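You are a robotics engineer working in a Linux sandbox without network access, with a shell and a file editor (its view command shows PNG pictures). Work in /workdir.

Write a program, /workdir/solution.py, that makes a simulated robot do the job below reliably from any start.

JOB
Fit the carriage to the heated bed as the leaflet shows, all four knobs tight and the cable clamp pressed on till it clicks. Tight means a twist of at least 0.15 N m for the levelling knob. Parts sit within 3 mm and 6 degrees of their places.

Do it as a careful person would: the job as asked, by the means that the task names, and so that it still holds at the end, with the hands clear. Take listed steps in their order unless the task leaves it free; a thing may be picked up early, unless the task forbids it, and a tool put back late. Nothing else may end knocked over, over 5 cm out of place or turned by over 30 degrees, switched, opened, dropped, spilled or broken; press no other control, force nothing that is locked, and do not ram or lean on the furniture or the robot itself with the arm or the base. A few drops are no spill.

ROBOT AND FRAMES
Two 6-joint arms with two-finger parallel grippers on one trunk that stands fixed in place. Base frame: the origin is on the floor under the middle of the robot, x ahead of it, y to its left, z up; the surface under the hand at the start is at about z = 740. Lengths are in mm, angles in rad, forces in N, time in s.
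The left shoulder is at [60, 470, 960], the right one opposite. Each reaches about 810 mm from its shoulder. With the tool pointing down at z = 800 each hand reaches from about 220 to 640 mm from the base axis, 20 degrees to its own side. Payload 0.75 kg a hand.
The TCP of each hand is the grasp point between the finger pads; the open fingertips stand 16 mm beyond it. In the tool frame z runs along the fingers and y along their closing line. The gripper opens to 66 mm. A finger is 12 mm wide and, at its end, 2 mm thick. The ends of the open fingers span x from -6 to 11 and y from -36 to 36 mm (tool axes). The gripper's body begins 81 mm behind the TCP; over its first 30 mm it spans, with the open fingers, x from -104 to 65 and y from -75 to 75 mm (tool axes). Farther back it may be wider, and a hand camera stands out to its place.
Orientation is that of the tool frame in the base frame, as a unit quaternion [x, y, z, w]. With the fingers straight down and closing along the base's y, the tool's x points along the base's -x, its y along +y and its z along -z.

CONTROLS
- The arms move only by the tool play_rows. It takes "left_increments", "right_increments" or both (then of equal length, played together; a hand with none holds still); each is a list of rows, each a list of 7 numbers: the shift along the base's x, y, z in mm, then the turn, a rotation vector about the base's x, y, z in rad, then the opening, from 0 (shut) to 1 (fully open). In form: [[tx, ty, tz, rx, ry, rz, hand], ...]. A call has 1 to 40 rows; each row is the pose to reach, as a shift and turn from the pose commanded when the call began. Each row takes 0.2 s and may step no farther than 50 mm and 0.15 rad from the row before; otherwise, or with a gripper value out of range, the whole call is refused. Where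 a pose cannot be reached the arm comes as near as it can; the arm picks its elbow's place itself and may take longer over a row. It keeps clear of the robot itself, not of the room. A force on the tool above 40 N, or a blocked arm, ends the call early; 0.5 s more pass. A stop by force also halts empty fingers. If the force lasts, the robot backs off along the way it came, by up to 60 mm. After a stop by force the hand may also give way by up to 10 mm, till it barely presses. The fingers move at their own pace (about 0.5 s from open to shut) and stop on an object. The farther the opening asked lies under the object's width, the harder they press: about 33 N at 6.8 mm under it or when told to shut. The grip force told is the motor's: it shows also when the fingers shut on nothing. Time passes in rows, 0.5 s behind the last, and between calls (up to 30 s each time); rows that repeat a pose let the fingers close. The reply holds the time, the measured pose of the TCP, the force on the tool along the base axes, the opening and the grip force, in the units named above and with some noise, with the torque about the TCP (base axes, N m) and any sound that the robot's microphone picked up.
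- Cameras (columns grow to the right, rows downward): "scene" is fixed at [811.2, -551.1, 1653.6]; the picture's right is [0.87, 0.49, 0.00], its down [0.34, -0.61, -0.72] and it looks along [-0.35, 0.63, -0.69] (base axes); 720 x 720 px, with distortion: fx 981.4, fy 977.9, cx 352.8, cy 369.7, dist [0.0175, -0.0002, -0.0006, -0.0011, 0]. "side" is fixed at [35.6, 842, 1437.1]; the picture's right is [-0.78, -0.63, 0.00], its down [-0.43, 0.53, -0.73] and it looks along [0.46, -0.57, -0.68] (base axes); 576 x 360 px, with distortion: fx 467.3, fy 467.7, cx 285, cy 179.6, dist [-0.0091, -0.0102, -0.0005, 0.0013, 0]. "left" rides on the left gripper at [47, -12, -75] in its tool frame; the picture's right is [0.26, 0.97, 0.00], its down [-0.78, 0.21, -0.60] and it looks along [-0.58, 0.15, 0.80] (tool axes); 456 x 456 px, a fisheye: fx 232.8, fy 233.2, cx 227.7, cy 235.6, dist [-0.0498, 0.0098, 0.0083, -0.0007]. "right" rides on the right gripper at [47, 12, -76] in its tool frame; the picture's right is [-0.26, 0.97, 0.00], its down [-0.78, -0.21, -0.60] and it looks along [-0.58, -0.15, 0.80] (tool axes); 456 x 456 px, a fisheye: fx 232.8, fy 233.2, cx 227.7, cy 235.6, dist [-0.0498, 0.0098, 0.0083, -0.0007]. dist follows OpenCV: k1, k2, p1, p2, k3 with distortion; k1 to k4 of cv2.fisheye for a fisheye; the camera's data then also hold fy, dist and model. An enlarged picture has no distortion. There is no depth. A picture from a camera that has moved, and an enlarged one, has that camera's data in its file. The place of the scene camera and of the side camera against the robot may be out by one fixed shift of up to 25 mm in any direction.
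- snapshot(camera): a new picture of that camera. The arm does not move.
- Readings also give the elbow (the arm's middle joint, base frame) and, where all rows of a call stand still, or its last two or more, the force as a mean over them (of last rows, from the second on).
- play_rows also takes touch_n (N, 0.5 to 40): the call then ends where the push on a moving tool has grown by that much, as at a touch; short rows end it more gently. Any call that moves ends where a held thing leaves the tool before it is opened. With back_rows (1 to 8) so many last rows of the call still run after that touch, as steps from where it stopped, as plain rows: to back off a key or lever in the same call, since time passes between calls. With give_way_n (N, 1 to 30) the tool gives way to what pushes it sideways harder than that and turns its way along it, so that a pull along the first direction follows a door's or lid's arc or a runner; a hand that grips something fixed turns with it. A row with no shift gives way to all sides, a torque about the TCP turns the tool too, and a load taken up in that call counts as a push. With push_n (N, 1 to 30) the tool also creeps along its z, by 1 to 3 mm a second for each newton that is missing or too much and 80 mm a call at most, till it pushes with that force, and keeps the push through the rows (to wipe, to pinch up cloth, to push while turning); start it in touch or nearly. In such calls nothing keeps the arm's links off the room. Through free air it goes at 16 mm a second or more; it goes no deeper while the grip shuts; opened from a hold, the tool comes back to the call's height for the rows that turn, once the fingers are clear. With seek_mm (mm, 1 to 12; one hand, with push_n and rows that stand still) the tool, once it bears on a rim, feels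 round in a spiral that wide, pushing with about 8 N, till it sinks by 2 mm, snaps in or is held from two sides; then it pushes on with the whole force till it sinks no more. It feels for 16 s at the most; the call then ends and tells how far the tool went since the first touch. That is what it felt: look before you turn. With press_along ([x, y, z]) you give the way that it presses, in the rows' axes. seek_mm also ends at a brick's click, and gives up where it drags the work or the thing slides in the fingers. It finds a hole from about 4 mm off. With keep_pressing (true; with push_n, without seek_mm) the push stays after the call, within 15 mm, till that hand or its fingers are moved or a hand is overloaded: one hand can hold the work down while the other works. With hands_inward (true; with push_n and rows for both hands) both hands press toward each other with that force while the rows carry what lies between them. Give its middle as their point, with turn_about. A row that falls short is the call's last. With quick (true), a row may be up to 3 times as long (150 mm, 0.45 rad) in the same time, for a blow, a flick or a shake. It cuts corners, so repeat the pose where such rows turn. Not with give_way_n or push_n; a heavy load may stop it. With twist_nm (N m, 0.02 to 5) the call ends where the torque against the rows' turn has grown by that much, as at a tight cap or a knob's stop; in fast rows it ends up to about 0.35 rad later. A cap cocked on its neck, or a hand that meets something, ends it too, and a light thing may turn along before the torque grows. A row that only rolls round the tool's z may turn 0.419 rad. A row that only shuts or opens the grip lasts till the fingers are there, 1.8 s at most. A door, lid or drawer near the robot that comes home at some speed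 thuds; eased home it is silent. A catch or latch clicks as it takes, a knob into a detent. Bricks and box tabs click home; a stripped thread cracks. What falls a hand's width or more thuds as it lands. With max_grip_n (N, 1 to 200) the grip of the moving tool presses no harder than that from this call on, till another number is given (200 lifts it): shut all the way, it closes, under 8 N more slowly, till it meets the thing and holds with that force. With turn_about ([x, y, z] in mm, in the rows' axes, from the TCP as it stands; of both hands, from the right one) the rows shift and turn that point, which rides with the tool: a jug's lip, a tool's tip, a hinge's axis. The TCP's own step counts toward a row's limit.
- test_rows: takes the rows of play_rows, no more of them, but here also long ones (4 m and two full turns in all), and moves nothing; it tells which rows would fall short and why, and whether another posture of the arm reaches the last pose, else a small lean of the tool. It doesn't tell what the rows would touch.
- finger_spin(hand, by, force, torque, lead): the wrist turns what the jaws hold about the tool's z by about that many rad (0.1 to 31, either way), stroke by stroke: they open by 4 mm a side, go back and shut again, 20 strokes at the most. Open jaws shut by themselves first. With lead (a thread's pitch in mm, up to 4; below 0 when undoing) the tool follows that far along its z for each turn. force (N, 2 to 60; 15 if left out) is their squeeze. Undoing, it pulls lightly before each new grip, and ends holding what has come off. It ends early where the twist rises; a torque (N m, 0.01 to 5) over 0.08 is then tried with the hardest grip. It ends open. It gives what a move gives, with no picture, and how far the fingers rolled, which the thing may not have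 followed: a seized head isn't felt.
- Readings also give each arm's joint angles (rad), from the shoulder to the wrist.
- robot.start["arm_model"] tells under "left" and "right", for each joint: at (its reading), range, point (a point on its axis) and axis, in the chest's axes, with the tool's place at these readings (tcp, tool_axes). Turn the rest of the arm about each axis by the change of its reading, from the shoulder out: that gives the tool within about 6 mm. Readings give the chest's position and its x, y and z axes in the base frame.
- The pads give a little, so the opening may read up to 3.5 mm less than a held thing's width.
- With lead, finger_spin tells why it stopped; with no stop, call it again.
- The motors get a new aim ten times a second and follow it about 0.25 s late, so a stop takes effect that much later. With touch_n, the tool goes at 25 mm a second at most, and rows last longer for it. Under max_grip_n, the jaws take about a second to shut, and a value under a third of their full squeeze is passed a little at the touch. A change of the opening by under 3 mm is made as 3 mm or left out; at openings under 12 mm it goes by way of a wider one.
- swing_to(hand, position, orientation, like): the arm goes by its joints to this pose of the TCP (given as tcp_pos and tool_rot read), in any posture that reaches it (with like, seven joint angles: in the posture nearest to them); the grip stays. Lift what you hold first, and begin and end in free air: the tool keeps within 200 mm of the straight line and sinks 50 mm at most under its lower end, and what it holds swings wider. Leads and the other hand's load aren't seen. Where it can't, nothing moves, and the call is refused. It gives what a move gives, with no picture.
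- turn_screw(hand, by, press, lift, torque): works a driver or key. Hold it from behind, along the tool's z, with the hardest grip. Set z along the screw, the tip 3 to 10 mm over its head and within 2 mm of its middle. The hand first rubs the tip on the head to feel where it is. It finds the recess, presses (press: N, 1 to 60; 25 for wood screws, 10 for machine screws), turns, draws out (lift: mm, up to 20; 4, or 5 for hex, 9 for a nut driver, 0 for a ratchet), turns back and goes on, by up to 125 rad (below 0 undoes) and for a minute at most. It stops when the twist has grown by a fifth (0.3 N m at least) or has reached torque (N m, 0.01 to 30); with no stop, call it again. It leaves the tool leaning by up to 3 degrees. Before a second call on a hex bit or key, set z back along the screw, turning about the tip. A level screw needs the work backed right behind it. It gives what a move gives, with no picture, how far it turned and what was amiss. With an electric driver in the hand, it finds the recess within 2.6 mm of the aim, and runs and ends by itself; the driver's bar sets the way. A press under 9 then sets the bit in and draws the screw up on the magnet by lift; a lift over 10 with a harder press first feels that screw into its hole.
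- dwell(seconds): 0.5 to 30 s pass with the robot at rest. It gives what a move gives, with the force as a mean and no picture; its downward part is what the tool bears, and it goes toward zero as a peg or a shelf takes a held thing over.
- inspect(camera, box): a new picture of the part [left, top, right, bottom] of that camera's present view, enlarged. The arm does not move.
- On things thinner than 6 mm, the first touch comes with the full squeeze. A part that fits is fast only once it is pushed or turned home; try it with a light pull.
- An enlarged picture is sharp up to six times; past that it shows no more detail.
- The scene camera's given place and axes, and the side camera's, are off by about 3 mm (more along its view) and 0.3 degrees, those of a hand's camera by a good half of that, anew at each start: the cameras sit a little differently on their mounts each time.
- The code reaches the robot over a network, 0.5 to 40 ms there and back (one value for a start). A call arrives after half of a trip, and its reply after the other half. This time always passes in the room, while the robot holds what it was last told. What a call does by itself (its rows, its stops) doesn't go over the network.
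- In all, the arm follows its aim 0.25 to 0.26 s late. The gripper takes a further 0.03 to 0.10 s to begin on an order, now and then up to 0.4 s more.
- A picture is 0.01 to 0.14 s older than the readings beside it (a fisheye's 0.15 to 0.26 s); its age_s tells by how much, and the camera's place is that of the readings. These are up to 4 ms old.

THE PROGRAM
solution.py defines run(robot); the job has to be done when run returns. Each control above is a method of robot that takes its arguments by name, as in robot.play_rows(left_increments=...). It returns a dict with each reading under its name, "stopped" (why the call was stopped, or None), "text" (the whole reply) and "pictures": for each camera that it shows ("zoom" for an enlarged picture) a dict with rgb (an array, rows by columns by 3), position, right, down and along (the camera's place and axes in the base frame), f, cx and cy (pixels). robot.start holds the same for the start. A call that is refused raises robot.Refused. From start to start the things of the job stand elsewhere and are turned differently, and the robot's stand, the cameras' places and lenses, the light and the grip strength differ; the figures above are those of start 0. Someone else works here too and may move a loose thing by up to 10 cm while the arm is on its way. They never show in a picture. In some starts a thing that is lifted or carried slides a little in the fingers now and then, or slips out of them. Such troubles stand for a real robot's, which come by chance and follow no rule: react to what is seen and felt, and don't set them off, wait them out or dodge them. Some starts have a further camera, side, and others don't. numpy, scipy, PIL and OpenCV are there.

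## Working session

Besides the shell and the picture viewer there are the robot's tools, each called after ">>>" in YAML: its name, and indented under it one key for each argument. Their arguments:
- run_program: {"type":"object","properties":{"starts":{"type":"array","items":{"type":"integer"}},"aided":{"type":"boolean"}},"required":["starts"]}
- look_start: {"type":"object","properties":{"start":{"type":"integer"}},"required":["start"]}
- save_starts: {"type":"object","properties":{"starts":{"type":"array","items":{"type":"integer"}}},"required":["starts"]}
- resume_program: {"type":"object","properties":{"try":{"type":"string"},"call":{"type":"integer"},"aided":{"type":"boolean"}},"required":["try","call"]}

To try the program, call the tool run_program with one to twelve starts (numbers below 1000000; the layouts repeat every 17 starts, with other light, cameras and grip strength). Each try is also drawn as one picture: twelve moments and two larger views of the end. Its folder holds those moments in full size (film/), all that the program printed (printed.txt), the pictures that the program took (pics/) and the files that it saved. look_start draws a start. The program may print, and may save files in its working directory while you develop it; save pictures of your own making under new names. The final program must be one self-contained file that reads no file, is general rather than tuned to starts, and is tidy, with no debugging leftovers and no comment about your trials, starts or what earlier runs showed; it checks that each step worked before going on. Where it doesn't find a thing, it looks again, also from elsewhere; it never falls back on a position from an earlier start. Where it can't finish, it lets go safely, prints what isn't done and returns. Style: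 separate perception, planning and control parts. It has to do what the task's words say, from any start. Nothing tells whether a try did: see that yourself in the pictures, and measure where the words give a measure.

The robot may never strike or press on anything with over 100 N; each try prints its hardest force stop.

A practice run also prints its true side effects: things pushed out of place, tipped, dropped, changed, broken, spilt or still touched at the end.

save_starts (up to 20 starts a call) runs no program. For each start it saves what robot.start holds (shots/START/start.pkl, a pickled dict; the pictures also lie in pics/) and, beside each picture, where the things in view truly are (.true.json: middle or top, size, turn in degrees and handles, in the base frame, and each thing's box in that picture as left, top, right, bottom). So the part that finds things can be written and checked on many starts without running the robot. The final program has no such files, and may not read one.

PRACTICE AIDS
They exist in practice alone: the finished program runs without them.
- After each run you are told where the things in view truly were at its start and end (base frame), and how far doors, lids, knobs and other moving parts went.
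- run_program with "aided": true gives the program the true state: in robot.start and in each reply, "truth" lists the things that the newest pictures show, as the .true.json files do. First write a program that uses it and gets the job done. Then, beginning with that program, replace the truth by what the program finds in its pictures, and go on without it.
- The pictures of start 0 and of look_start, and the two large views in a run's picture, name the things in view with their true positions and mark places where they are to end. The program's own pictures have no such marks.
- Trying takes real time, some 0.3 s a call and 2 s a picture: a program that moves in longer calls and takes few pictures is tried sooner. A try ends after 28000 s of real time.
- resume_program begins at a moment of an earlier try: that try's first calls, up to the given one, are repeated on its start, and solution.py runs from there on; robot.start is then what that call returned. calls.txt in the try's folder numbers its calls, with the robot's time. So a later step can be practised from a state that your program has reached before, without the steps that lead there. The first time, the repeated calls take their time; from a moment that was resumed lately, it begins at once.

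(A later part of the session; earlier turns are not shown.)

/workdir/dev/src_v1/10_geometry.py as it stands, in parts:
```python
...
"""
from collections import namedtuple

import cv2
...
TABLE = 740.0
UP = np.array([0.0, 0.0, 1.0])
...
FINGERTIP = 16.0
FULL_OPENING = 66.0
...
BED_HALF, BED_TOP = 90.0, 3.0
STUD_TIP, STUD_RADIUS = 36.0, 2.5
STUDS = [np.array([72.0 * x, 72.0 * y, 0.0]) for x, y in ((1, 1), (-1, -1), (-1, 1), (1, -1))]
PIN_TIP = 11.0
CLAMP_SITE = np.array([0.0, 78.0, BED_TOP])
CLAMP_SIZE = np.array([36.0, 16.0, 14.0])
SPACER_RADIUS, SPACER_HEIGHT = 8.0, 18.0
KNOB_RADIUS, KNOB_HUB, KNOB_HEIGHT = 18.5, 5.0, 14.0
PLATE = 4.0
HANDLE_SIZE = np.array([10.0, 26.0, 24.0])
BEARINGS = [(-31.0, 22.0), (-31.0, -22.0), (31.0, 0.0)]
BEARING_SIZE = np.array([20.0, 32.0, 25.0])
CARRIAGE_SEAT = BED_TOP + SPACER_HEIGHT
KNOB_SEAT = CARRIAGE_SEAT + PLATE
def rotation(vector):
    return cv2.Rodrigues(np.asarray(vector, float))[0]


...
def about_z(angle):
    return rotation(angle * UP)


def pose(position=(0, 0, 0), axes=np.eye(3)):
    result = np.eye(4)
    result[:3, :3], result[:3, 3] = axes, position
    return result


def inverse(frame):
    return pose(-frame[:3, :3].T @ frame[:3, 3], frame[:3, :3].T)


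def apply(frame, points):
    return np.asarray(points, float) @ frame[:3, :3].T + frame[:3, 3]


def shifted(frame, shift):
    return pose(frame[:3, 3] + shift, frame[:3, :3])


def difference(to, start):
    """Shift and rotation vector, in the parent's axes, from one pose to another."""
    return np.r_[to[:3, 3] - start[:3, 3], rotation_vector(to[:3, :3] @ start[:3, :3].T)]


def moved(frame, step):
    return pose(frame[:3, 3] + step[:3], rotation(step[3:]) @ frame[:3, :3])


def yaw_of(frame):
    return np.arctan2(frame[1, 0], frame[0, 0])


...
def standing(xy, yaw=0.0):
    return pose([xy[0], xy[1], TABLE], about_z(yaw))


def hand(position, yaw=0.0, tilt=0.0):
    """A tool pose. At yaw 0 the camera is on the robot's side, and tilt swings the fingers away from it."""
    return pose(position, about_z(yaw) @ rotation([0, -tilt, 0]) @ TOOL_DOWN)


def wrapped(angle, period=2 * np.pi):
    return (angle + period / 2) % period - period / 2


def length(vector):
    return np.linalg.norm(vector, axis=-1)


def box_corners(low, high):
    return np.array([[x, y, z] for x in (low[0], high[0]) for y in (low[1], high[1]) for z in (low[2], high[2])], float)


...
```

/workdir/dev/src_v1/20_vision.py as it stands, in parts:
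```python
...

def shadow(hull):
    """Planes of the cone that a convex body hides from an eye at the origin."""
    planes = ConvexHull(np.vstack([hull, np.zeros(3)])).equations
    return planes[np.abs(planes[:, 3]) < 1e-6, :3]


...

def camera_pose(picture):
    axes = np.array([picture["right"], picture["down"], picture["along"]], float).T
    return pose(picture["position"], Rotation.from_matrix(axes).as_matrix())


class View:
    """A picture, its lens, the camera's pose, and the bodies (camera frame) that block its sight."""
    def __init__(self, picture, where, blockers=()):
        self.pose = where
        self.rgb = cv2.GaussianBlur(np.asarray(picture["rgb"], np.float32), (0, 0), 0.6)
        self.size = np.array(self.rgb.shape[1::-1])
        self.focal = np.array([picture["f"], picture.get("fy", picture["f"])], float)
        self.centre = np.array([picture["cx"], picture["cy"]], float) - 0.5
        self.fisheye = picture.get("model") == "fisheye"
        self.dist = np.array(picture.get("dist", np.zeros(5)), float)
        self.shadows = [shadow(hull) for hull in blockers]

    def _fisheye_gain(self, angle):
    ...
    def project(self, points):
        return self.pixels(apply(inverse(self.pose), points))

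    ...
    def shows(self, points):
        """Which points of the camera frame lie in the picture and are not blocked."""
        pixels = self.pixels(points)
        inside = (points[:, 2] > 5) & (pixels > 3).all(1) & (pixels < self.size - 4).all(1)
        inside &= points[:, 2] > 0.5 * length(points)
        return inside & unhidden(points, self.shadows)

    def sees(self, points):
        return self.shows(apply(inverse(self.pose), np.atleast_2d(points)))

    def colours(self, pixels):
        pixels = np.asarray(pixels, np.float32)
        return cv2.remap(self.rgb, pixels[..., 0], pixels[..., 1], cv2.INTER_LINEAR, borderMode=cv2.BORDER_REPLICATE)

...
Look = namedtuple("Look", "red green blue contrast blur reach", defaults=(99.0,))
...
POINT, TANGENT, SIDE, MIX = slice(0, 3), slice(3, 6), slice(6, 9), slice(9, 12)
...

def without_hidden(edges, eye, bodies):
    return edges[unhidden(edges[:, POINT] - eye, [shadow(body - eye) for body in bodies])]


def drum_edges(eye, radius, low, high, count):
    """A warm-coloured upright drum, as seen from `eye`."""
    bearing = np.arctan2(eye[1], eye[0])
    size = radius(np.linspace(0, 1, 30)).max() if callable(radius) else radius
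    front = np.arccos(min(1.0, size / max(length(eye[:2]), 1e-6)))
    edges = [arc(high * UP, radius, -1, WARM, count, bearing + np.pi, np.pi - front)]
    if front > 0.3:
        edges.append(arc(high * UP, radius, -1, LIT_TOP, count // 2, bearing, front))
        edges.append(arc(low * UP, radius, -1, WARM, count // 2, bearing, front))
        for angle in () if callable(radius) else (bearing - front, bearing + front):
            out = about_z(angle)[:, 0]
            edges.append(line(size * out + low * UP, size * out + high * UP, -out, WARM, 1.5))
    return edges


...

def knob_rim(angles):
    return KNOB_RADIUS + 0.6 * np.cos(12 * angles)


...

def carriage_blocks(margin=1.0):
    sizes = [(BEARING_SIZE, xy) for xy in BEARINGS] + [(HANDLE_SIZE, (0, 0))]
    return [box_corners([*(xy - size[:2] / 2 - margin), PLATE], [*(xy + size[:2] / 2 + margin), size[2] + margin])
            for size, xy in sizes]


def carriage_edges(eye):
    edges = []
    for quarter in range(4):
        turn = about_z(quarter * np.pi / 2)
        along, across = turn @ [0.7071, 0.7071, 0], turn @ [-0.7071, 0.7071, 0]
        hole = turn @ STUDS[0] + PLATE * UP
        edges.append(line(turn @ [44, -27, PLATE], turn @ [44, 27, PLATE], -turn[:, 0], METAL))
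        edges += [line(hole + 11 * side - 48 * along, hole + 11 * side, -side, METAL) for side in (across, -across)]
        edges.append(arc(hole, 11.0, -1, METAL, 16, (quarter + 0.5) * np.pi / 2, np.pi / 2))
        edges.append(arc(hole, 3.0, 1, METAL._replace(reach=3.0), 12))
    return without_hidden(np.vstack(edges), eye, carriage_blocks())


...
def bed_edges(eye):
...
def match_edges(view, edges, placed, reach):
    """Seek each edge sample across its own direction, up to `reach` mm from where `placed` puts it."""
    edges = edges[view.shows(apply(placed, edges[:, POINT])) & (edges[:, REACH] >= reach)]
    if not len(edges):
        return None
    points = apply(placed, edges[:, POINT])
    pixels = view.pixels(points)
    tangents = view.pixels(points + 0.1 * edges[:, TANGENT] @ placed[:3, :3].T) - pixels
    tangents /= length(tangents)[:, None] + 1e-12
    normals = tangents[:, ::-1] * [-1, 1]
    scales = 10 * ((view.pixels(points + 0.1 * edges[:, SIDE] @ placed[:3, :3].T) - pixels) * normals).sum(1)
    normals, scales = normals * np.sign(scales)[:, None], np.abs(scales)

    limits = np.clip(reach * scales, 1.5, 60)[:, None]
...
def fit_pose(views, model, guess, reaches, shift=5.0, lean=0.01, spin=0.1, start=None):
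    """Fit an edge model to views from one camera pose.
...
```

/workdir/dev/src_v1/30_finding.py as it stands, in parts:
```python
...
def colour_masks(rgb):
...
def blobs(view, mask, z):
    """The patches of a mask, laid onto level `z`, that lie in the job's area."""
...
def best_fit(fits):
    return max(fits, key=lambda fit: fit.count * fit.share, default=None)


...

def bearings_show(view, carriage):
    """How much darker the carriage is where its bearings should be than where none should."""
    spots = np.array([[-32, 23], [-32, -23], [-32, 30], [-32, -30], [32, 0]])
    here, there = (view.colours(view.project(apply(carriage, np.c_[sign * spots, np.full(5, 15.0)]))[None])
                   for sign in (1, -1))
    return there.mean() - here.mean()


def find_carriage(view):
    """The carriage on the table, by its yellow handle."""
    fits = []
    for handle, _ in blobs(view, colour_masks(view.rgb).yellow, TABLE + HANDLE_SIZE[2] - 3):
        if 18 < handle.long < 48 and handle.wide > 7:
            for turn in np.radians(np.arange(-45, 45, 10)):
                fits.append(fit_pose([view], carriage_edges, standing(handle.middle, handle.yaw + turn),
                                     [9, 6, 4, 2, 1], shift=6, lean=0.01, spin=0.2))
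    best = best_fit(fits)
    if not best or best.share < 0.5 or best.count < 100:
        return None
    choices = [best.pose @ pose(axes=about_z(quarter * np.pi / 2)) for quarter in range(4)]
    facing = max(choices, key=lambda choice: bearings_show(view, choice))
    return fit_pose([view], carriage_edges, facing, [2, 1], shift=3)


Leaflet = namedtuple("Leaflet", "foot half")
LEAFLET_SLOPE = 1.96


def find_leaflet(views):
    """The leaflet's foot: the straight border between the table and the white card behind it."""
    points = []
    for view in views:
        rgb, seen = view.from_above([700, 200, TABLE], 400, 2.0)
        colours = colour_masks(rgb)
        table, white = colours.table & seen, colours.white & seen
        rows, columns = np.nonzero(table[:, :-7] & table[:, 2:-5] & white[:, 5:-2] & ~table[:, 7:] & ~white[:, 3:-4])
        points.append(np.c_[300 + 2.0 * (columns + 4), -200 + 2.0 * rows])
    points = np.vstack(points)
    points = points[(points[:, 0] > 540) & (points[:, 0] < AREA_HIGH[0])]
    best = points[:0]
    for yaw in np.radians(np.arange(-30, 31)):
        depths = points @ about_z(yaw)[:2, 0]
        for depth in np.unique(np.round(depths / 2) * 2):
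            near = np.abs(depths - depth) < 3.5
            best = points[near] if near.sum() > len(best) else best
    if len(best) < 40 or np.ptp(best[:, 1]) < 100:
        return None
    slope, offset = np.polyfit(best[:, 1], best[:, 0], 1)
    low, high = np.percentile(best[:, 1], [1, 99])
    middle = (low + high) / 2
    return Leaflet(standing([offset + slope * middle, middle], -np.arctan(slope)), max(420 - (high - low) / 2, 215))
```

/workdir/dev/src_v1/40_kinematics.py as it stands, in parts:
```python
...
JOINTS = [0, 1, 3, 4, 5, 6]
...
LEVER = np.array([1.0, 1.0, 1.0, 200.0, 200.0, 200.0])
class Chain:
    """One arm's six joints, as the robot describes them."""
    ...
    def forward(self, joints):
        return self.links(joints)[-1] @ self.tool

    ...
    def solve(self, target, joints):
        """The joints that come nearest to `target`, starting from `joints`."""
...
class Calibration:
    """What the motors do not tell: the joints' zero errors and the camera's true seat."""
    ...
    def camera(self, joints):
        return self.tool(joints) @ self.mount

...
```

```bash
cd /workdir/dev && cat > t32.py <<'E'
import pickle
for run in ('015_start33','015_start50','018_start50'):
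    L=[x for x in pickle.load(open('/workdir/runs/%s/log.pkl'%run,'rb')) if x[0]!='note']
    seen=set()
    for i,(n,k,r) in enumerate(L):
        extra={a:b for a,b in r.items() if not a.startswith(('left','right','chest','clock','pictures','text','truth','arm_model')) and b}
        lines=[l for l in r['text'].split('\n') if not l.startswith(('left','right','chest','clock'))]
        key=(n,str(sorted(extra)),lines[0][:25] if lines else '')
        if (extra or lines) and key not in seen and i: seen.add(key); print(run,i,n,{a:b for a,b in k.items() if 'incr' not in a},str(extra)[:200],str(lines)[:260])
    p=[r['pictures']['zoom'] for n,k,r in L if n=='inspect'][0]; print({a:b for a,b in p.items() if a!='rgb'})
E
python3 t32.py | cut -c1-520 | head -20
```

```text
015_start33 3 snapshot {'camera': 'left'} {} ['taken']
015_start33 29 inspect {'camera': 'left', 'box': [182, 117, 272, 207]} {} ['4.33 times; it has an f, cx and cy of its own']
015_start33 40 inspect {'camera': 'left', 'box': [166, 137, 294, 264]} {} ['3.21 times; it has an f, cx and cy of its own']
015_start33 45 inspect {'camera': 'left', 'box': [168, 137, 297, 267]} {} ['3.18 times; it has an f, cx and cy of its own']
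015_start33 53 inspect {'camera': 'left', 'box': [168, 137, 298, 267]} {} ['3.15 times; it has an f, cx and cy of its own']
015_start33 76 play_rows {'push_n': 16, 'press_along': [0, 0, -1]} {'heard': 'snap'} ['heard: snap']
015_start33 85 inspect {'camera': 'left', 'box': [175, 138, 279, 242]} {} ['4.00 times; it has an f, cx and cy of its own']
015_start33 90 inspect {'camera': 'left', 'box': [194, 127, 270, 203]} {} ['5.21 times; it has an f, cx and cy of its own']
015_start33 100 inspect {'camera': 'left', 'box': [187, 166, 263, 242]} {} ['5.73 times; it has an f, cx and cy of its own']
015_start33 105 inspect {'camera': 'left', 'box': [188, 167, 266, 246]} {} ['5.55 times; it has an f, cx and cy of its own']
015_start33 114 inspect {'camera': 'left', 'box': [189, 168, 266, 245]} {} ['5.67 times; it has an f, cx and cy of its own']
015_start33 148 inspect {'camera': 'left', 'box': [189, 139, 265, 215]} {} ['5.44 times; it has an f, cx and cy of its own']
015_start33 153 inspect {'camera': 'left', 'box': [194, 128, 270, 204]} {} ['5.24 times; it has an f, cx and cy of its own']
015_start33 231 inspect {'camera': 'left', 'box': [187, 118, 263, 194]} {} ['5.06 times; it has an f, cx and cy of its own']
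015_start33 236 inspect {'camera': 'left', 'box': [192, 129, 268, 205]} {} ['5.26 times; it has an f, cx and cy of its own']
015_start33 248 inspect {'camera': 'left', 'box': [185, 166, 264, 245]} {} ['5.51 times; it has an f, cx and cy of its own']
015_start33 253 inspect {'camera': 'left', 'box': [185, 169, 268, 251]} {} ['5.25 times; it has an f, cx and cy of its own']
015_start33 264 inspect {'camera': 'left', 'box': [187, 170, 267, 250]} {} ['5.45 times; it has an f, cx and cy of its own']
015_start33 312 inspect {'camera': 'left', 'box': [187, 133, 263, 209]} {} ['5.33 times; it has an f, cx and cy of its own']
015_start33 317 inspect {'camera': 'left', 'box': [196, 101, 272, 177]} {} ['4.69 times; it has an f, cx and cy of its own']Exception ignored on flushing sys.stdout:
BrokenPipeError: [Errno 32] Broken pipe
```

```bash
cd /workdir && python3 - <<'E'
import re
g=open('src/10_geometry.py').read()
g=g.replace("from collections import namedtuple\n","import copy\nfrom collections import namedtuple\n")
g=g[:g.index("def box_corners")]+'''def box(low, high):
    return np.array([[x, y, z] for x in (low[0], high[0]) for y in (low[1], high[1]) for z in (low[2], high[2])], float)


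def block(size, low=0.0, xy=(0, 0)):
    return box([*(xy - size[:2] / 2), low], [*(xy + size[:2] / 2), size[2]])


def drum(radius, low, high):
    angles = np.arange(12) * np.pi / 6
    return np.array([[radius * np.cos(angle), radius * np.sin(angle), z] for angle in angles for z in (low, high)])


def hull(points):
    """A convex body, as the planes (unit normal, offset) that bound it."""
    return np.unique(ConvexHull(points).equations.round(5), axis=0)


def carried(frame, bodies):
    back = inverse(frame)
    return [body @ back for body in bodies]


def gap(points, bodies):
    """How far, at least, all points stay from all bodies."""
    return min(((points @ body[:, :3].T + body[:, 3]).max(1).min() for body in bodies), default=np.inf)


def unhidden(points, eye, bodies, margin=1.0):
    """Which points are seen from `eye` past the bodies, grown by `margin`."""
    free = np.ones(len(points), bool)
    for body in bodies:
        here = body[:, :3] @ eye + body[:, 3] - margin
        rise = (points - eye) @ body[:, :3].T + 1e-9
        crossing = -here / rise
        free &= np.where(rise < 0, crossing, 0).max(1) >= np.where(rise > 0, np.minimum(crossing, 1), 1).min(1)
    return free


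def finger_outlines(opening, levels):
    """Each finger's cross-sections at these levels of the tool frame, with a small margin."""
    def size(tip, middle, root):
        return np.interp(levels, [-70, -30, FINGERTIP], [root, middle, tip])

    fronts, backs, insides, outsides = size(-7, -8, -10), size(12, 25, 26), size(0, 0, 0), size(4, 29, 36)
    return [np.vstack([np.c_[x, side * (opening / 2 + y), levels]
                       for x in (fronts, (fronts + backs) / 2, backs) for y in (insides, outsides)])
            for side in (1, -1)]


def finger_bodies(opening):
    return [hull(outline) for outline in finger_outlines(opening, np.array([FINGERTIP, -30, -70]))]


# The underside of the gripper's body and the corners of its camera, in the tool frame.
PALM = np.array([[x, y, -81] for x in np.linspace(-104, 65, 12) for y in np.linspace(-75, 75, 11)]
                + [[x, y, z] for x, z in ((66, -60), (78, -80)) for y in np.linspace(-40, 40, 9)], float)


def hand_points(opening):
    return np.vstack(finger_outlines(opening, np.arange(FINGERTIP, -70, -3.0)) + [PALM])


'''
open('src/10_geometry.py','w').write(g)

v=open('src/20_vision.py').read()
a=v.index("def shadow(hull)"); b=v.index("def camera_pose")
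v=v[:a]+v[b:]
v=v.replace('''        self.shadows = [shadow(hull) for hull in blockers]
''','''        self.blockers = list(blockers)

    def past(self, bodies):
        """The same view, knowing that these bodies block it too."""
        view = copy.copy(self)
        view.blockers = self.blockers + carried(inverse(self.pose), bodies)
        return view
''')
v=v.replace("return inside & unhidden(points, self.shadows)","return inside & unhidden(points, np.zeros(3), self.blockers)")
a=v.index("def without_hidden"); b=v.index("def drum_edges")
v=v[:a]+v[b:]
a=v.index("def carriage_blocks"); b=v.index("def carriage_edges")
v=v[:a]+'''CARRIAGE_BLOCKS = [block(HANDLE_SIZE, PLATE)] + [block(BEARING_SIZE, PLATE, xy) for xy in BEARINGS]
CARRIAGE_TOWERS = [hull(points) for points in CARRIAGE_BLOCKS]


'''+v[b:]
v=v.replace("    return without_hidden(np.vstack(edges), eye, carriage_blocks())","    edges = np.vstack(edges)\n    return edges[unhidden(edges[:, POINT], eye, CARRIAGE_TOWERS)]")
v=v.replace('''def knob_rim(angles):''','''def squeezed(model, ratio):
    """The same model, narrowed along its y."""
    scale = np.array([1, ratio, 1])
    return lambda eye: model(eye / scale) * np.r_[np.tile(scale, 3), np.ones(len(Look._fields))]


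def knob_rim(angles):''')
open('src/20_vision.py','w').write(v)
E
cat > src/25_parts.py <<'E'
# =============================================================================
# The parts, the steps, and what is known about the table
# =============================================================================

class Kind:
    """A sort of part.

    `solids` bound it. `turns` are the yaws that leave it the same, `grips` the
    hand's yaws on it with the width there, `tips` the height of the fingertips
    above its underside, and `squeeze` the most it is gripped with (N).
    """

    def __init__(self, name, edges, solids, turns, grips, tips=4.0, squeeze=200):
        self.name, self.edges, self.turns, self.grips, self.tips, self.squeeze = name, edges, turns, grips, tips, squeeze
        self.points = np.vstack(solids)
        self.bodies = [hull(solid) for solid in solids]
        self.height = self.points[:, 2].max()
        self.radius = length(self.points[:, :2]).max()


ALL_ROUND = np.arange(24) * np.pi / 12
CARRIAGE_ARMS = [box([-113, -11, 0], [113, 11, PLATE]) @ about_z(angle) for angle in (np.pi / 4, -np.pi / 4)]

CLAMP = Kind("cable clamp", clamp_edges, [block(CLAMP_SIZE)], (0, np.pi),
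             [(quarter * np.pi / 2, CLAMP_SIZE[1 - quarter % 2]) for quarter in range(4)])
SPACER = Kind("spacer", spacer_edges, [drum(SPACER_RADIUS, 0, SPACER_HEIGHT)], ALL_ROUND,
              [(yaw, 2 * SPACER_RADIUS) for yaw in ALL_ROUND], squeeze=14)
CARRIAGE = Kind("carriage", carriage_edges, [box([-44, -44, 0], [44, 44, PLATE])] + CARRIAGE_ARMS + CARRIAGE_BLOCKS,
                (0,), [(yaw, HANDLE_SIZE[0]) for yaw in (np.pi / 2, -np.pi / 2)], tips=10.0)
KNOB = Kind("knob", knob_edges, [drum(KNOB_RADIUS + 0.6, KNOB_HUB, KNOB_HEIGHT), drum(6, 0, KNOB_HUB)], ALL_ROUND,
            [(yaw, 2 * KNOB_RADIUS) for yaw in ALL_ROUND])
SMALL_KINDS = (CLAMP, SPACER, KNOB)

BED_BODIES = [hull(box([-BED_HALF, -BED_HALF, 0], [BED_HALF, BED_HALF, BED_TOP]))]
BED_FITTINGS = [hull(box([-15, 52, 0], [15, 117, PIN_TIP + 1]))] + [hull(drum(3, 0, STUD_TIP) + stud) for stud in STUDS]

# A part's place on the bed, and the height of the pins or studs that it goes over.
Step = namedtuple("Step", "kind seat tip")
STEPS = ([Step(CLAMP, tuple(CLAMP_SITE), PIN_TIP)]
         + [Step(SPACER, tuple(stud + BED_TOP * UP), STUD_TIP) for stud in STUDS]
         + [Step(CARRIAGE, (0, 0, CARRIAGE_SEAT), STUD_TIP)]
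         + [Step(KNOB, tuple(stud + KNOB_SEAT * UP), STUD_TIP) for stud in STUDS])


class Part:
    def __init__(self, kind, where):
        self.kind, self.pose = kind, where

    @property
    def place(self):
        return self.pose[:3, 3]

    @property
    def points(self):
        return apply(self.pose, self.kind.points)

    @property
    def bodies(self):
        return carried(self.pose, self.kind.bodies)


class Bench:
    """The bed with the steps fitted to it, the loose parts, and the leaflet's body."""

    def __init__(self):
        self.bed = None
        self.fitted, self.loose, self.leaflet = [], [], []

    def seated(self, step):
        return Part(step.kind, self.bed @ pose(step.seat))

    def on_bed(self, but=None):
        fitted = [body for step in self.fitted if step is not but for body in self.seated(step).bodies]
        return carried(self.bed, BED_FITTINGS) + fitted

    def bodies(self, but=None):
        """Everything that a hand must keep clear of, except one part or step."""
        loose = [body for part in self.loose if part is not but for body in part.bodies]
        return carried(self.bed, BED_BODIES) + self.on_bed(but) + loose + self.leaflet

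    def spares(self, kind):
        return [part for part in self.loose if part.kind is kind]


E
python3 - <<'E'
f=open('/workdir/src/30_finding.py').read()
f=f.replace('''Leaflet = namedtuple("Leaflet", "foot half")
LEAFLET_SLOPE = 1.96


def find_leaflet(views):
    """The leaflet's foot: the straight border between the table and the white card behind it."""''','''def good(fit, share=0.55, count=25):
    return fit is not None and fit.share >= share and fit.count >= count


def fit_standing(view, kind, guess, doubt):
    """A part that stands upright within `doubt` mm of `guess`, whichever way its lobes or sides are turned."""
    turns = {KNOB: np.arange(4) * np.pi / 24, CLAMP: (0, 0.3, -0.3)}.get(kind, (0,))
    reaches = [reach for reach in (8, 5) if reach < 1.5 * doubt] + [3, 2, 1, 0.6]
    return best_fit([fit_pose([view], kind.edges, guess @ pose(axes=about_z(turn)), reaches, doubt, 0.004, 0.15)
                     for turn in turns])


def fit_held(views, kind, guess, width):
    """A part in the fingers, where it may have slid or tipped; a spacer is squeezed to their `width`."""
    model, spin = kind.edges, 0.05
    if kind is SPACER:
        model, spin = squeezed(model, np.interp(width, [12.2, 13.9, 15], [0.885, 0.965, 1])), 0.001
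    fit = fit_pose(views, model, guess, [5, 3, 2, 1, 0.6], 3, 0.03, spin)
    if good(fit, 0.7):
        return fit
    starts = [guess @ pose([0, 0, -drop], rotation(np.multiply(axis, tip)))
              for drop in (0, 5) for axis, tip in (([0, 1, 0], -0.25), ([0, 1, 0], 0.25), ([1, 0, 0], -0.25),
                                                   ([1, 0, 0], 0.25), ([0, 0, 1], 0.26))]
    return best_fit([fit] + [fit_pose(views, model, start, [5, 3, 2, 1, 0.6], 5, 0.15, spin) for start in starts])


def coloured(colours, kind):
    return {CLAMP: colours.blue, SPACER: colours.orange, KNOB: colours.red}[kind]


def sighted_parts(view, colours):
    """Rough poses of the small parts whose colour and size show in a view."""
    parts = []
    for kind in SMALL_KINDS:
        level = TABLE + 0.6 * kind.height
        for blob, _ in blobs(view, coloured(colours, kind), level):
            near = length(np.r_[blob.middle, level] - view.pose[:3, 3]) < 480
            sized = blob.wide > 9 and 1.2 * kind.radius < blob.long < 2 * kind.radius + 35
            if near and sized and view.sees(np.r_[blob.middle, level])[0]:
                parts.append(Part(kind, standing(blob.middle, blob.yaw)))
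    return parts


def shows_gone(view, colours, part):
    """Whether the view has a clear sight of a small part's place, and its colour is not there."""
    outline = view.project(part.points)
    if length(part.place - view.pose[:3, 3]) > 400 or not view.sees(part.points).all():
        return False
    inside = cv2.fillConvexPoly(np.zeros(view.size[::-1], np.uint8), cv2.convexHull(outline.astype(np.int32)), 1) > 0
    return coloured(colours, part.kind)[inside].mean() < 0.1


LEAFLET_SLOPE, LEAFLET_HEIGHT, LEAFLET_DEPTH, LEAFLET_WIDTH = 1.96, 265.0, 200.0, 420.0


def find_leaflet(views):
    """The leaflet's body, by its foot: the straight border between the table and the white card behind it."""''')
f=f.replace('''        return None
    slope, offset''','''        return []
    slope, offset''')
f=f[:f.index("    return Leaflet(standing")]+'''    half = max(LEAFLET_WIDTH - (high - low) / 2, LEAFLET_WIDTH / 2 + 5)
    section = (0, 0), (LEAFLET_HEIGHT / LEAFLET_SLOPE, LEAFLET_HEIGHT), (LEAFLET_DEPTH, 0)
    wedge = hull([[x, y, z] for x, z in section for y in (-half, half)])
    return carried(standing([offset + slope * middle, middle], -np.arctan(slope)), [wedge])


'''
f=f.replace("def bearings_show","def bearings_show",1)
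f=f.replace("for handle, _ in blobs(view, colour_masks(view.rgb).yellow, TABLE + HANDLE_SIZE[2] - 3):","for handle, _ in blobs(view, colours.yellow, TABLE + HANDLE_SIZE[2] - 3):").replace("def find_carriage(view):","def find_carriage(view, colours):")
f=f.replace("        if 18 < handle.long < 48 and handle.wide > 7:","        if 18 < handle.long < 48 and handle.wide > 7 and view.sees(np.r_[handle.middle, TABLE + HANDLE_SIZE[2]])[0]:")
open('/workdir/src/30_finding.py','w').write(f)
E
cat > /workdir/src/50_planning.py <<'E'
# =============================================================================
# Planning: where the hand goes
# =============================================================================

CRUISE = 60.0
ROOM = 8.0
STROKE = 2.75

Grasp = namedtuple("Grasp", "tool opening width tilt")


def hand_yaw(tool):
    return np.arctan2(-tool[0, 1], tool[1, 1])


def cruising(tool, load=None):
    """The pose over `tool` at which the fingers and their load pass above everything."""
    points = np.array([[0, 0, FINGERTIP]]) if load is None else load.points
    return shifted(tool, (TABLE + CRUISE - apply(tool, points)[:, 2].min()) * UP)


def clearance(tool, opening, bodies):
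    points = apply(tool, hand_points(opening))
    return gap(points, bodies), points[:, 2].min() - TABLE


def crowding(tool, opening, bodies):
    """What it costs to come so close to the bodies; no price is enough for touching them or the table."""
    room, floor = clearance(tool, opening, bodies)
    return np.inf if room < 0.5 or floor < -1.5 else (max(0.0, ROOM - room) / ROOM) ** 2


def reaches(arm, tool, spare=3.0):
    """Whether the arm gets to a pose and to the cruising height above it, with some mm to spare."""
    outward = np.r_[(tool[:2, 3] - arm.chain.points[1, :2]), 0]
    further = shifted(tool, spare * outward / length(outward))
    return all(arm.posture(shifted(further, height * UP)) is not None for height in (CRUISE, 0))


def gripping(part, yaw, tilt=0.0, tips=None):
    """The tool's pose with the middle of its pads on the part."""
    height = (part.kind.tips if tips is None else tips) + FINGERTIP * np.cos(tilt) + 6 * np.sin(tilt)
    return hand(part.place + height * UP - 9 * np.sin(tilt) * about_z(yaw)[:, 0], yaw, tilt)


def plan_grasps(arm, part, bench, steepest):
    """The ways to take a part, best first: upright, clear of its neighbours, and with little turning."""
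    bodies, options = bench.bodies(but=part), []
    for turn, width in part.kind.grips:
        yaw = yaw_of(part.pose) + turn
        for tilt in np.arange(0, steepest + 0.01, 0.05):
            tool = gripping(part, yaw, tilt)
            if reaches(arm, tool):
                turning = abs(wrapped(yaw - hand_yaw(arm.tool)))
                for play, price in ((10, 0),) if part.kind is CARRIAGE else ((15, 0), (9, 0.3)):
                    cost = tilt + price + 0.08 * turning + crowding(tool, width + play, bodies)
                    options.append((cost, Grasp(tool, width + play, width, tilt)))
                break
    return [grasp for cost, grasp in sorted(options, key=lambda option: option[0]) if np.isfinite(cost)]


def plan_seat(arm, load, opening, step, bench):
    """The held part's pose on its seat (bed frame), turned so that the camera is over the bed; or None."""
    bodies, options = bench.bodies(), []
    for turn in step.kind.turns:
        seat = pose(step.seat, about_z(turn))
        tool = bench.bed @ seat @ inverse(load.pose)
        if reaches(arm, tool) and abs(arm.posture(tool)[5]) < STROKE:
            camera_side = tool[:3, 0] @ bench.bed[:3, :3] @ np.array(step.seat) / (length(step.seat[:2]) + 1)
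            options.append((0.3 * camera_side + crowding(tool, opening, bodies), seat))
    cost, seat = min(options, key=lambda option: option[0], default=(np.inf, None))
    return seat if np.isfinite(cost) else None


def plan_fetch(arm, part, step, bench):
    """A grasp with which the part can also be fitted, or None."""
    for grasp in plan_grasps(arm, part, bench, 0.45 if part.kind in (SPACER, KNOB) else 0.3)[:6]:
        load = Part(part.kind, inverse(grasp.tool) @ part.pose)
        if plan_seat(arm, load, grasp.opening, step, bench) is not None:
            return grasp
    return None


def plan_spot(arm, builder, load, opening, bench):
    """A free place near the hand where its load can stand, and be taken from straight above by the builder."""
    here, bodies, spots = arm.tool @ load.pose, bench.bodies(), []
    for x in np.arange(290, 560, 15):
        for y in np.arange(-110, 590, 15):
            part = Part(load.kind, standing([x, y], yaw_of(here)))
            room = gap(part.points, bodies)
            if room > 8 and part.points[:, 0].min() > 275:
                spots.append((length(part.place - here[:3, 3]) + 10 * max(0.0, 40 - room), part))
    for _, part in sorted(spots, key=lambda spot: spot[0]):
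        if reaches(builder, gripping(part, 0.0), spare=12):
            for turn in (0, 0.4, -0.4, 0.8, -0.8):
                spot = part.pose @ pose(axes=about_z(turn))
                tool = spot @ inverse(load.pose)
                if reaches(arm, tool) and crowding(tool, opening, bodies) < 0.1:
                    return spot
    return None


def plan_route(arm, target, load, bench):
    """Waypoints: up to the cruising height, across, and down. The hand turns well away from the leaflet."""
    first, last = (max(tool, cruising(tool, load), key=lambda way: way[2, 3]) for tool in (arm.tool, target))
    for back in (0, 50, 100, 150):
        ends = [shifted(tool, [min(0.0, max(-back, 400 - tool[0, 3])), 0, 0]) for tool in (first, last)]
        way = arm.straight_way(*ends, np.linspace(0, 1, 14))
        rooms = [gap(apply(tool, hand_points(FULL_OPENING)), bench.leaflet) for tool in way]
        if min(rooms) >= min(rooms[0] - 3, rooms[-1] - 3, 25):
            break
    route = [arm.tool, first, *ends, last, target]
    return [tool for before, tool in zip(route, route[1:]) if length(difference(tool, before) * LEVER) > 4]


def plan_stroke(arm, knob, opening, tips, bodies):
    """The longest range of the roll joint over which the open hand stays clear round a knob."""
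    joints = arm.posture(gripping(knob, 0.0, tips=tips))
    if joints is None:
        return None
    best = run = []
    for roll in np.linspace(-STROKE, STROKE, 23):
        free = clearance(arm.calibration.tool(np.r_[joints[:5], roll]), opening, bodies)[0] > 0
        run = run + [roll] if free else []
        best = max(best, run, key=len)
    return (best[0], best[-1]) if len(best) > 4 else None


def plan_sights(arm, view, bed, count):
    """Poses that show the bed well, in postures as unlike one another as can be."""
    marks = bed_edges(UP)[::12, POINT]
    options = []
    for x in np.arange(290, bed[0, 3] + 61, 70):
        for y in bed[1, 3] + np.arange(-320, 241, 80):
            for z, yaw, tilt in ((z, yaw, tilt) for z in (130, 210) for yaw in ALL_ROUND[::2] for tilt in (0, 0.4)):
                tool = hand([x, y, TABLE + z], yaw, tilt)
                placed = inverse(tool @ arm.calibration.mount) @ bed
                if length(placed[:3, 3]) < 430 and view.shows(apply(placed, marks)).mean() > 0.6:
                    joints = arm.posture(tool)
                    if joints is not None and abs(joints[5]) < STROKE:
                        options.append((joints * [1, 1, 1, 1, 1, 0.6], length(placed[:3, 3]), tool))
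    chosen = []
    for _ in range(min(count, len(options))):
        taken = [arm.joints * [1, 1, 1, 1, 1, 0.6]] + [option[0] for option in chosen]
        chosen.append(max(options, key=lambda option: length(option[0] - taken).min() / option[1]))
    return [tool for joints, _, tool in sorted(chosen, key=lambda option: option[0][5])]


E
cat > /workdir/src/60_arm.py <<'E'
# =============================================================================
# Control: one arm
# =============================================================================

# A joint rests off its command by its sag, give or take its friction (rad).
SAG = np.array([0, -8, -8, 0, 0, 0]) * 1e-3
FRICTION = np.array([4, 20, 9, 5, 6, 7]) * 1e-3


class Trouble(Exception):
    """A step did not work; it may be tried again."""


class Arm:
    """An arm that is steered by where its tool truly is. Its `load` is placed in the tool frame."""

    def __init__(self, robot, side):
        self.robot, self.side = robot, side
        start = robot.start
        chest = pose(start["chest position"], np.array(start["chest axes"], float).T)
        self.chain = Chain(start["arm_model"][side], chest)
        self.heard = []
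        self._read(start)
        self.aim = self.chain.forward(self.joints)
        self.calibration = Calibration(self.chain, inverse(self.aim) @ camera_pose(start["pictures"][side]))
        self.calibrated = False
        self.opening = FULL_OPENING
        self.load = self.grasp = None

    # Readings

    def _read(self, reply):
        """Take in a reply; the tool's finer reading refines the rounded joint angles."""
        self.reply = reply
        self.width = reply[self.side + "_grip_width"]
        if reply.get("heard"):
            self.heard.append(str(reply["heard"]))
        joints = np.array(reply[self.side + "_joint angles"])[JOINTS]
        told = pose(reply[self.side + "_tcp_pos"], Rotation.from_quat(reply[self.side + "_tool_rot"]).as_matrix())
        tool, slopes = self.chain.slopes(joints)
        sigmas = np.array([0.05] * 3 + [6e-4] * 3 + [3e-4] * 6)
        self.joints = joints + np.linalg.lstsq(np.vstack([slopes, np.eye(6)]) / sigmas[:, None],
                                               np.r_[difference(told, tool), np.zeros(6)] / sigmas, rcond=None)[0]

    @property
    def tool(self):
        return self.calibration.tool(self.joints)

    @property
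    def held(self):
        return Part(self.load.kind, self.tool @ self.load.pose)

    @property
    def lag(self):
        return self.chain.solve(self.aim, self.joints) - self.joints

    @property
    def bearing_down(self):
        """How far (mm) the command lies under the tool."""
        return self.chain.forward(self.joints)[2, 3] - self.aim[2, 3]

    def posture(self, target):
        joints = self.chain.posture(target)
        return None if joints is None else joints - self.calibration.offsets

    def _joints_for(self, target):
        """Like `posture`, but also at the edge of the arm's range, next to where it stands."""
        joints, offsets = self.posture(target), self.calibration.offsets
        return self.chain.solve(target, self.joints + offsets) - offsets if joints is None else joints

    def straight_way(self, first, last, shares):
        """Poses on the line between two poses, turning as the joints do."""
        start, end = self._joints_for(first), self._joints_for(last)
        return [pose(first[:3, 3] + share * (last[:3, 3] - first[:3, 3]),
                     self.calibration.tool(start + share * (end - start))[:3, :3]) for share in shares]

    # Pictures

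    def _view(self, picture, fingers):
        told = camera_pose(picture) @ inverse(self.calibration.given_mount)
        self.joints = self.chain.solve(told, self.joints)
        blockers = carried(inverse(self.calibration.mount), finger_bodies(self.width)) if fingers else []
        return View(picture, self.calibration.camera(self.joints), blockers)

    def look(self):
        return self._view(self.robot.snapshot(camera=self.side)["pictures"][self.side], True)

    def look_closely(self, view, points, fingers=True):
        """An enlargement of the part of `view` that holds `points`."""
        pixels = np.clip(view.project(points), 0, view.size)
        half = np.clip(0.6 * np.ptp(pixels, axis=0).max(), 38, 150)
        middle = np.clip((pixels.min(0) + pixels.max(0)) / 2, half, view.size - half)
        area = [int(value) for value in np.r_[middle - half, middle + half]]
        return self._view(self.robot.inspect(camera=self.side, box=area)["pictures"]["zoom"], fingers)

    # Motion

    def play(self, aims, **options):
        """Command poses, in the motors' own terms. Tells whether all were played."""
        for first in range(0, len(aims), 40):
            rows = [[*map(float, difference(aim, self.aim)), float(self.opening / FULL_OPENING)]
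                    for aim in aims[first:first + 40]]
            if not self._play_rows(rows, **options):
                return False
        return True

    def _play_rows(self, rows, **options):
        self._read(self.robot.play_rows(**{self.side + "_increments": rows}, **options))
        self.aim = moved(self.aim, np.array(rows[-1][:6]))
        stopped = self.reply["stopped"] or "out of reach" in self.reply["text"]
        if stopped or "push_n" in options:
            self.relax()
        return not stopped

    def relax(self):
        """Command the pose the arm stands in. Rows only add to the command, so this is what makes it known."""
        self.aim = self.chain.forward(self.joints + SAG)
        try:
            self._read(self.robot.swing_to(hand=self.side, position=self.aim[:3, 3].tolist(),
                                           orientation=Rotation.from_matrix(self.aim[:3, :3]).as_quat().tolist(),
                                           like=np.insert(self.joints, 2, 0.0).tolist()))
        except self.robot.Refused:
            self.aim = self.chain.forward(self.joints)

    def move(self, target, speed=150.0):
        """Go straight to `target` through free air, starting and stopping gently."""
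        joints, lag, offsets = self.joints, self.lag, self.calibration.offsets
        change = self._joints_for(target) - joints
        way = np.clip(change / 0.01, -1, 1)
        end_lag = lag + np.abs(way) * (SAG + 0.7 * FRICTION * np.sign(way) - lag)
        distance, turn = length(target[:3, 3] - self.tool[:3, 3]), np.abs(change) @ [1, 0.4, 0.4, 1, 0.4, 1]
        count = int(1.6 * max(distance / (0.2 * speed), turn / 0.13)) + 2
        shares = (1 - np.cos(np.linspace(0, np.pi, count + 1)[1:])) / 2
        aims = []
        for share, waypoint in zip(shares, self.straight_way(self.tool, target, shares)):
            joints = self.chain.solve(waypoint, joints + offsets) - offsets
            aims.append(self.chain.forward(joints + lag + np.sqrt(share) * (end_lag - lag)))
        if not self.play(aims + aims[-1:] * 2):
            raise Trouble("the arm was stopped on its way")

    def nudge(self, step):
        """Shift and turn the command by a small step."""
        step = np.r_[step, np.zeros(6 - len(step))]
        rows = int(max(length(step[:3]) / 2.5, length(step[3:]) / 0.05)) + 1
        aims = [moved(self.aim, step * (row + 1) / rows) for row in range(rows)]
        if not self.play(aims + aims[-1:]):
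            raise Trouble("the arm met something")

    def settle(self, target, across, upright=1.0, turn=0.015):
        """Sink to `target` down a narrowing funnel, in steps small enough for the joints' friction."""
        for attempt in range(30):
            error = difference(target, self.tool)
            off, height, twist, slack = length(error[:2]), -error[2], length(error[3:]), max(1, attempt / 12)
            if off < across * slack and twist < turn * slack and -upright * slack - 1 < height < upright * slack:
                return
            step = 0.5 * error
            step[:2] *= off > 0.6 * across
            step[3:] *= twist > 0.6 * turn
            step[2] *= height < -upright - 1 or (height > upright and off < across * slack + 0.25 * height)
            self.nudge(np.clip(step, -8, 8))
        raise Trouble("the hand does not get to its place")

    def lower(self, entry, depth, gate=np.inf, pace=1.2):
        """Sink the load steadily along the upright through `entry`, till it is `depth` mm past it or bears on something.

        Joints that keep moving do not jump. The load stays out if it comes to
        the entry more than `gate` mm off; the answer tells whether it went on.
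        """
        lever = self.load.kind.radius if len(self.load.kind.turns) < 3 else 0.0
        free = self.bearing_down
        for _ in range(80):
            error = difference(entry, self.held.pose)
            past = error[2]
            if past < -1.5:
                free = max(free, self.bearing_down)
            if past >= depth or self.bearing_down > max(free, 0) + 7:
                break
            if -2.5 < past < 0 and length(error[:2]) + 0.7 * lever * abs(error[5]) > gate:
                return False
            gains = np.array([0.25, 0.25, 0, 0.25 * (past < -7), 0.25 * (past < -7), 0.4 * (lever > 0)])
            self.nudge(gains * error - np.r_[pace * UP, 0, 0, 0])
        return True

    def press(self, force):
        self.play([self.aim] * 8, push_n=force, press_along=[0, 0, -1])

    def roll(self, to, pace=0.4, lead=0.0, **options):
        """Turn only the last joint, advancing by `lead` mm a turn. Tells whether it got there."""
        by = self.joints[5] + self.lag[5] - to
        step = np.r_[self.aim[:3, 2] * lead / (2 * np.pi), self.aim[:3, 2]] * by
        count = int(abs(by) / pace) + 1
        for first in range(0, count, 39):
            shares = np.arange(1, min(39, count - first) + 1) / count
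            rows = [[*map(float, step * share), float(self.opening / FULL_OPENING)] for share in shares]
            if not self._play_rows(rows + rows[-1:], **options):
                return False
        return True

    def set_opening(self, opening, **options):
        self.opening = float(np.clip(opening, 0, FULL_OPENING))
        self.play([self.aim] * 3, **options)


E
```

```text
(no output)
```

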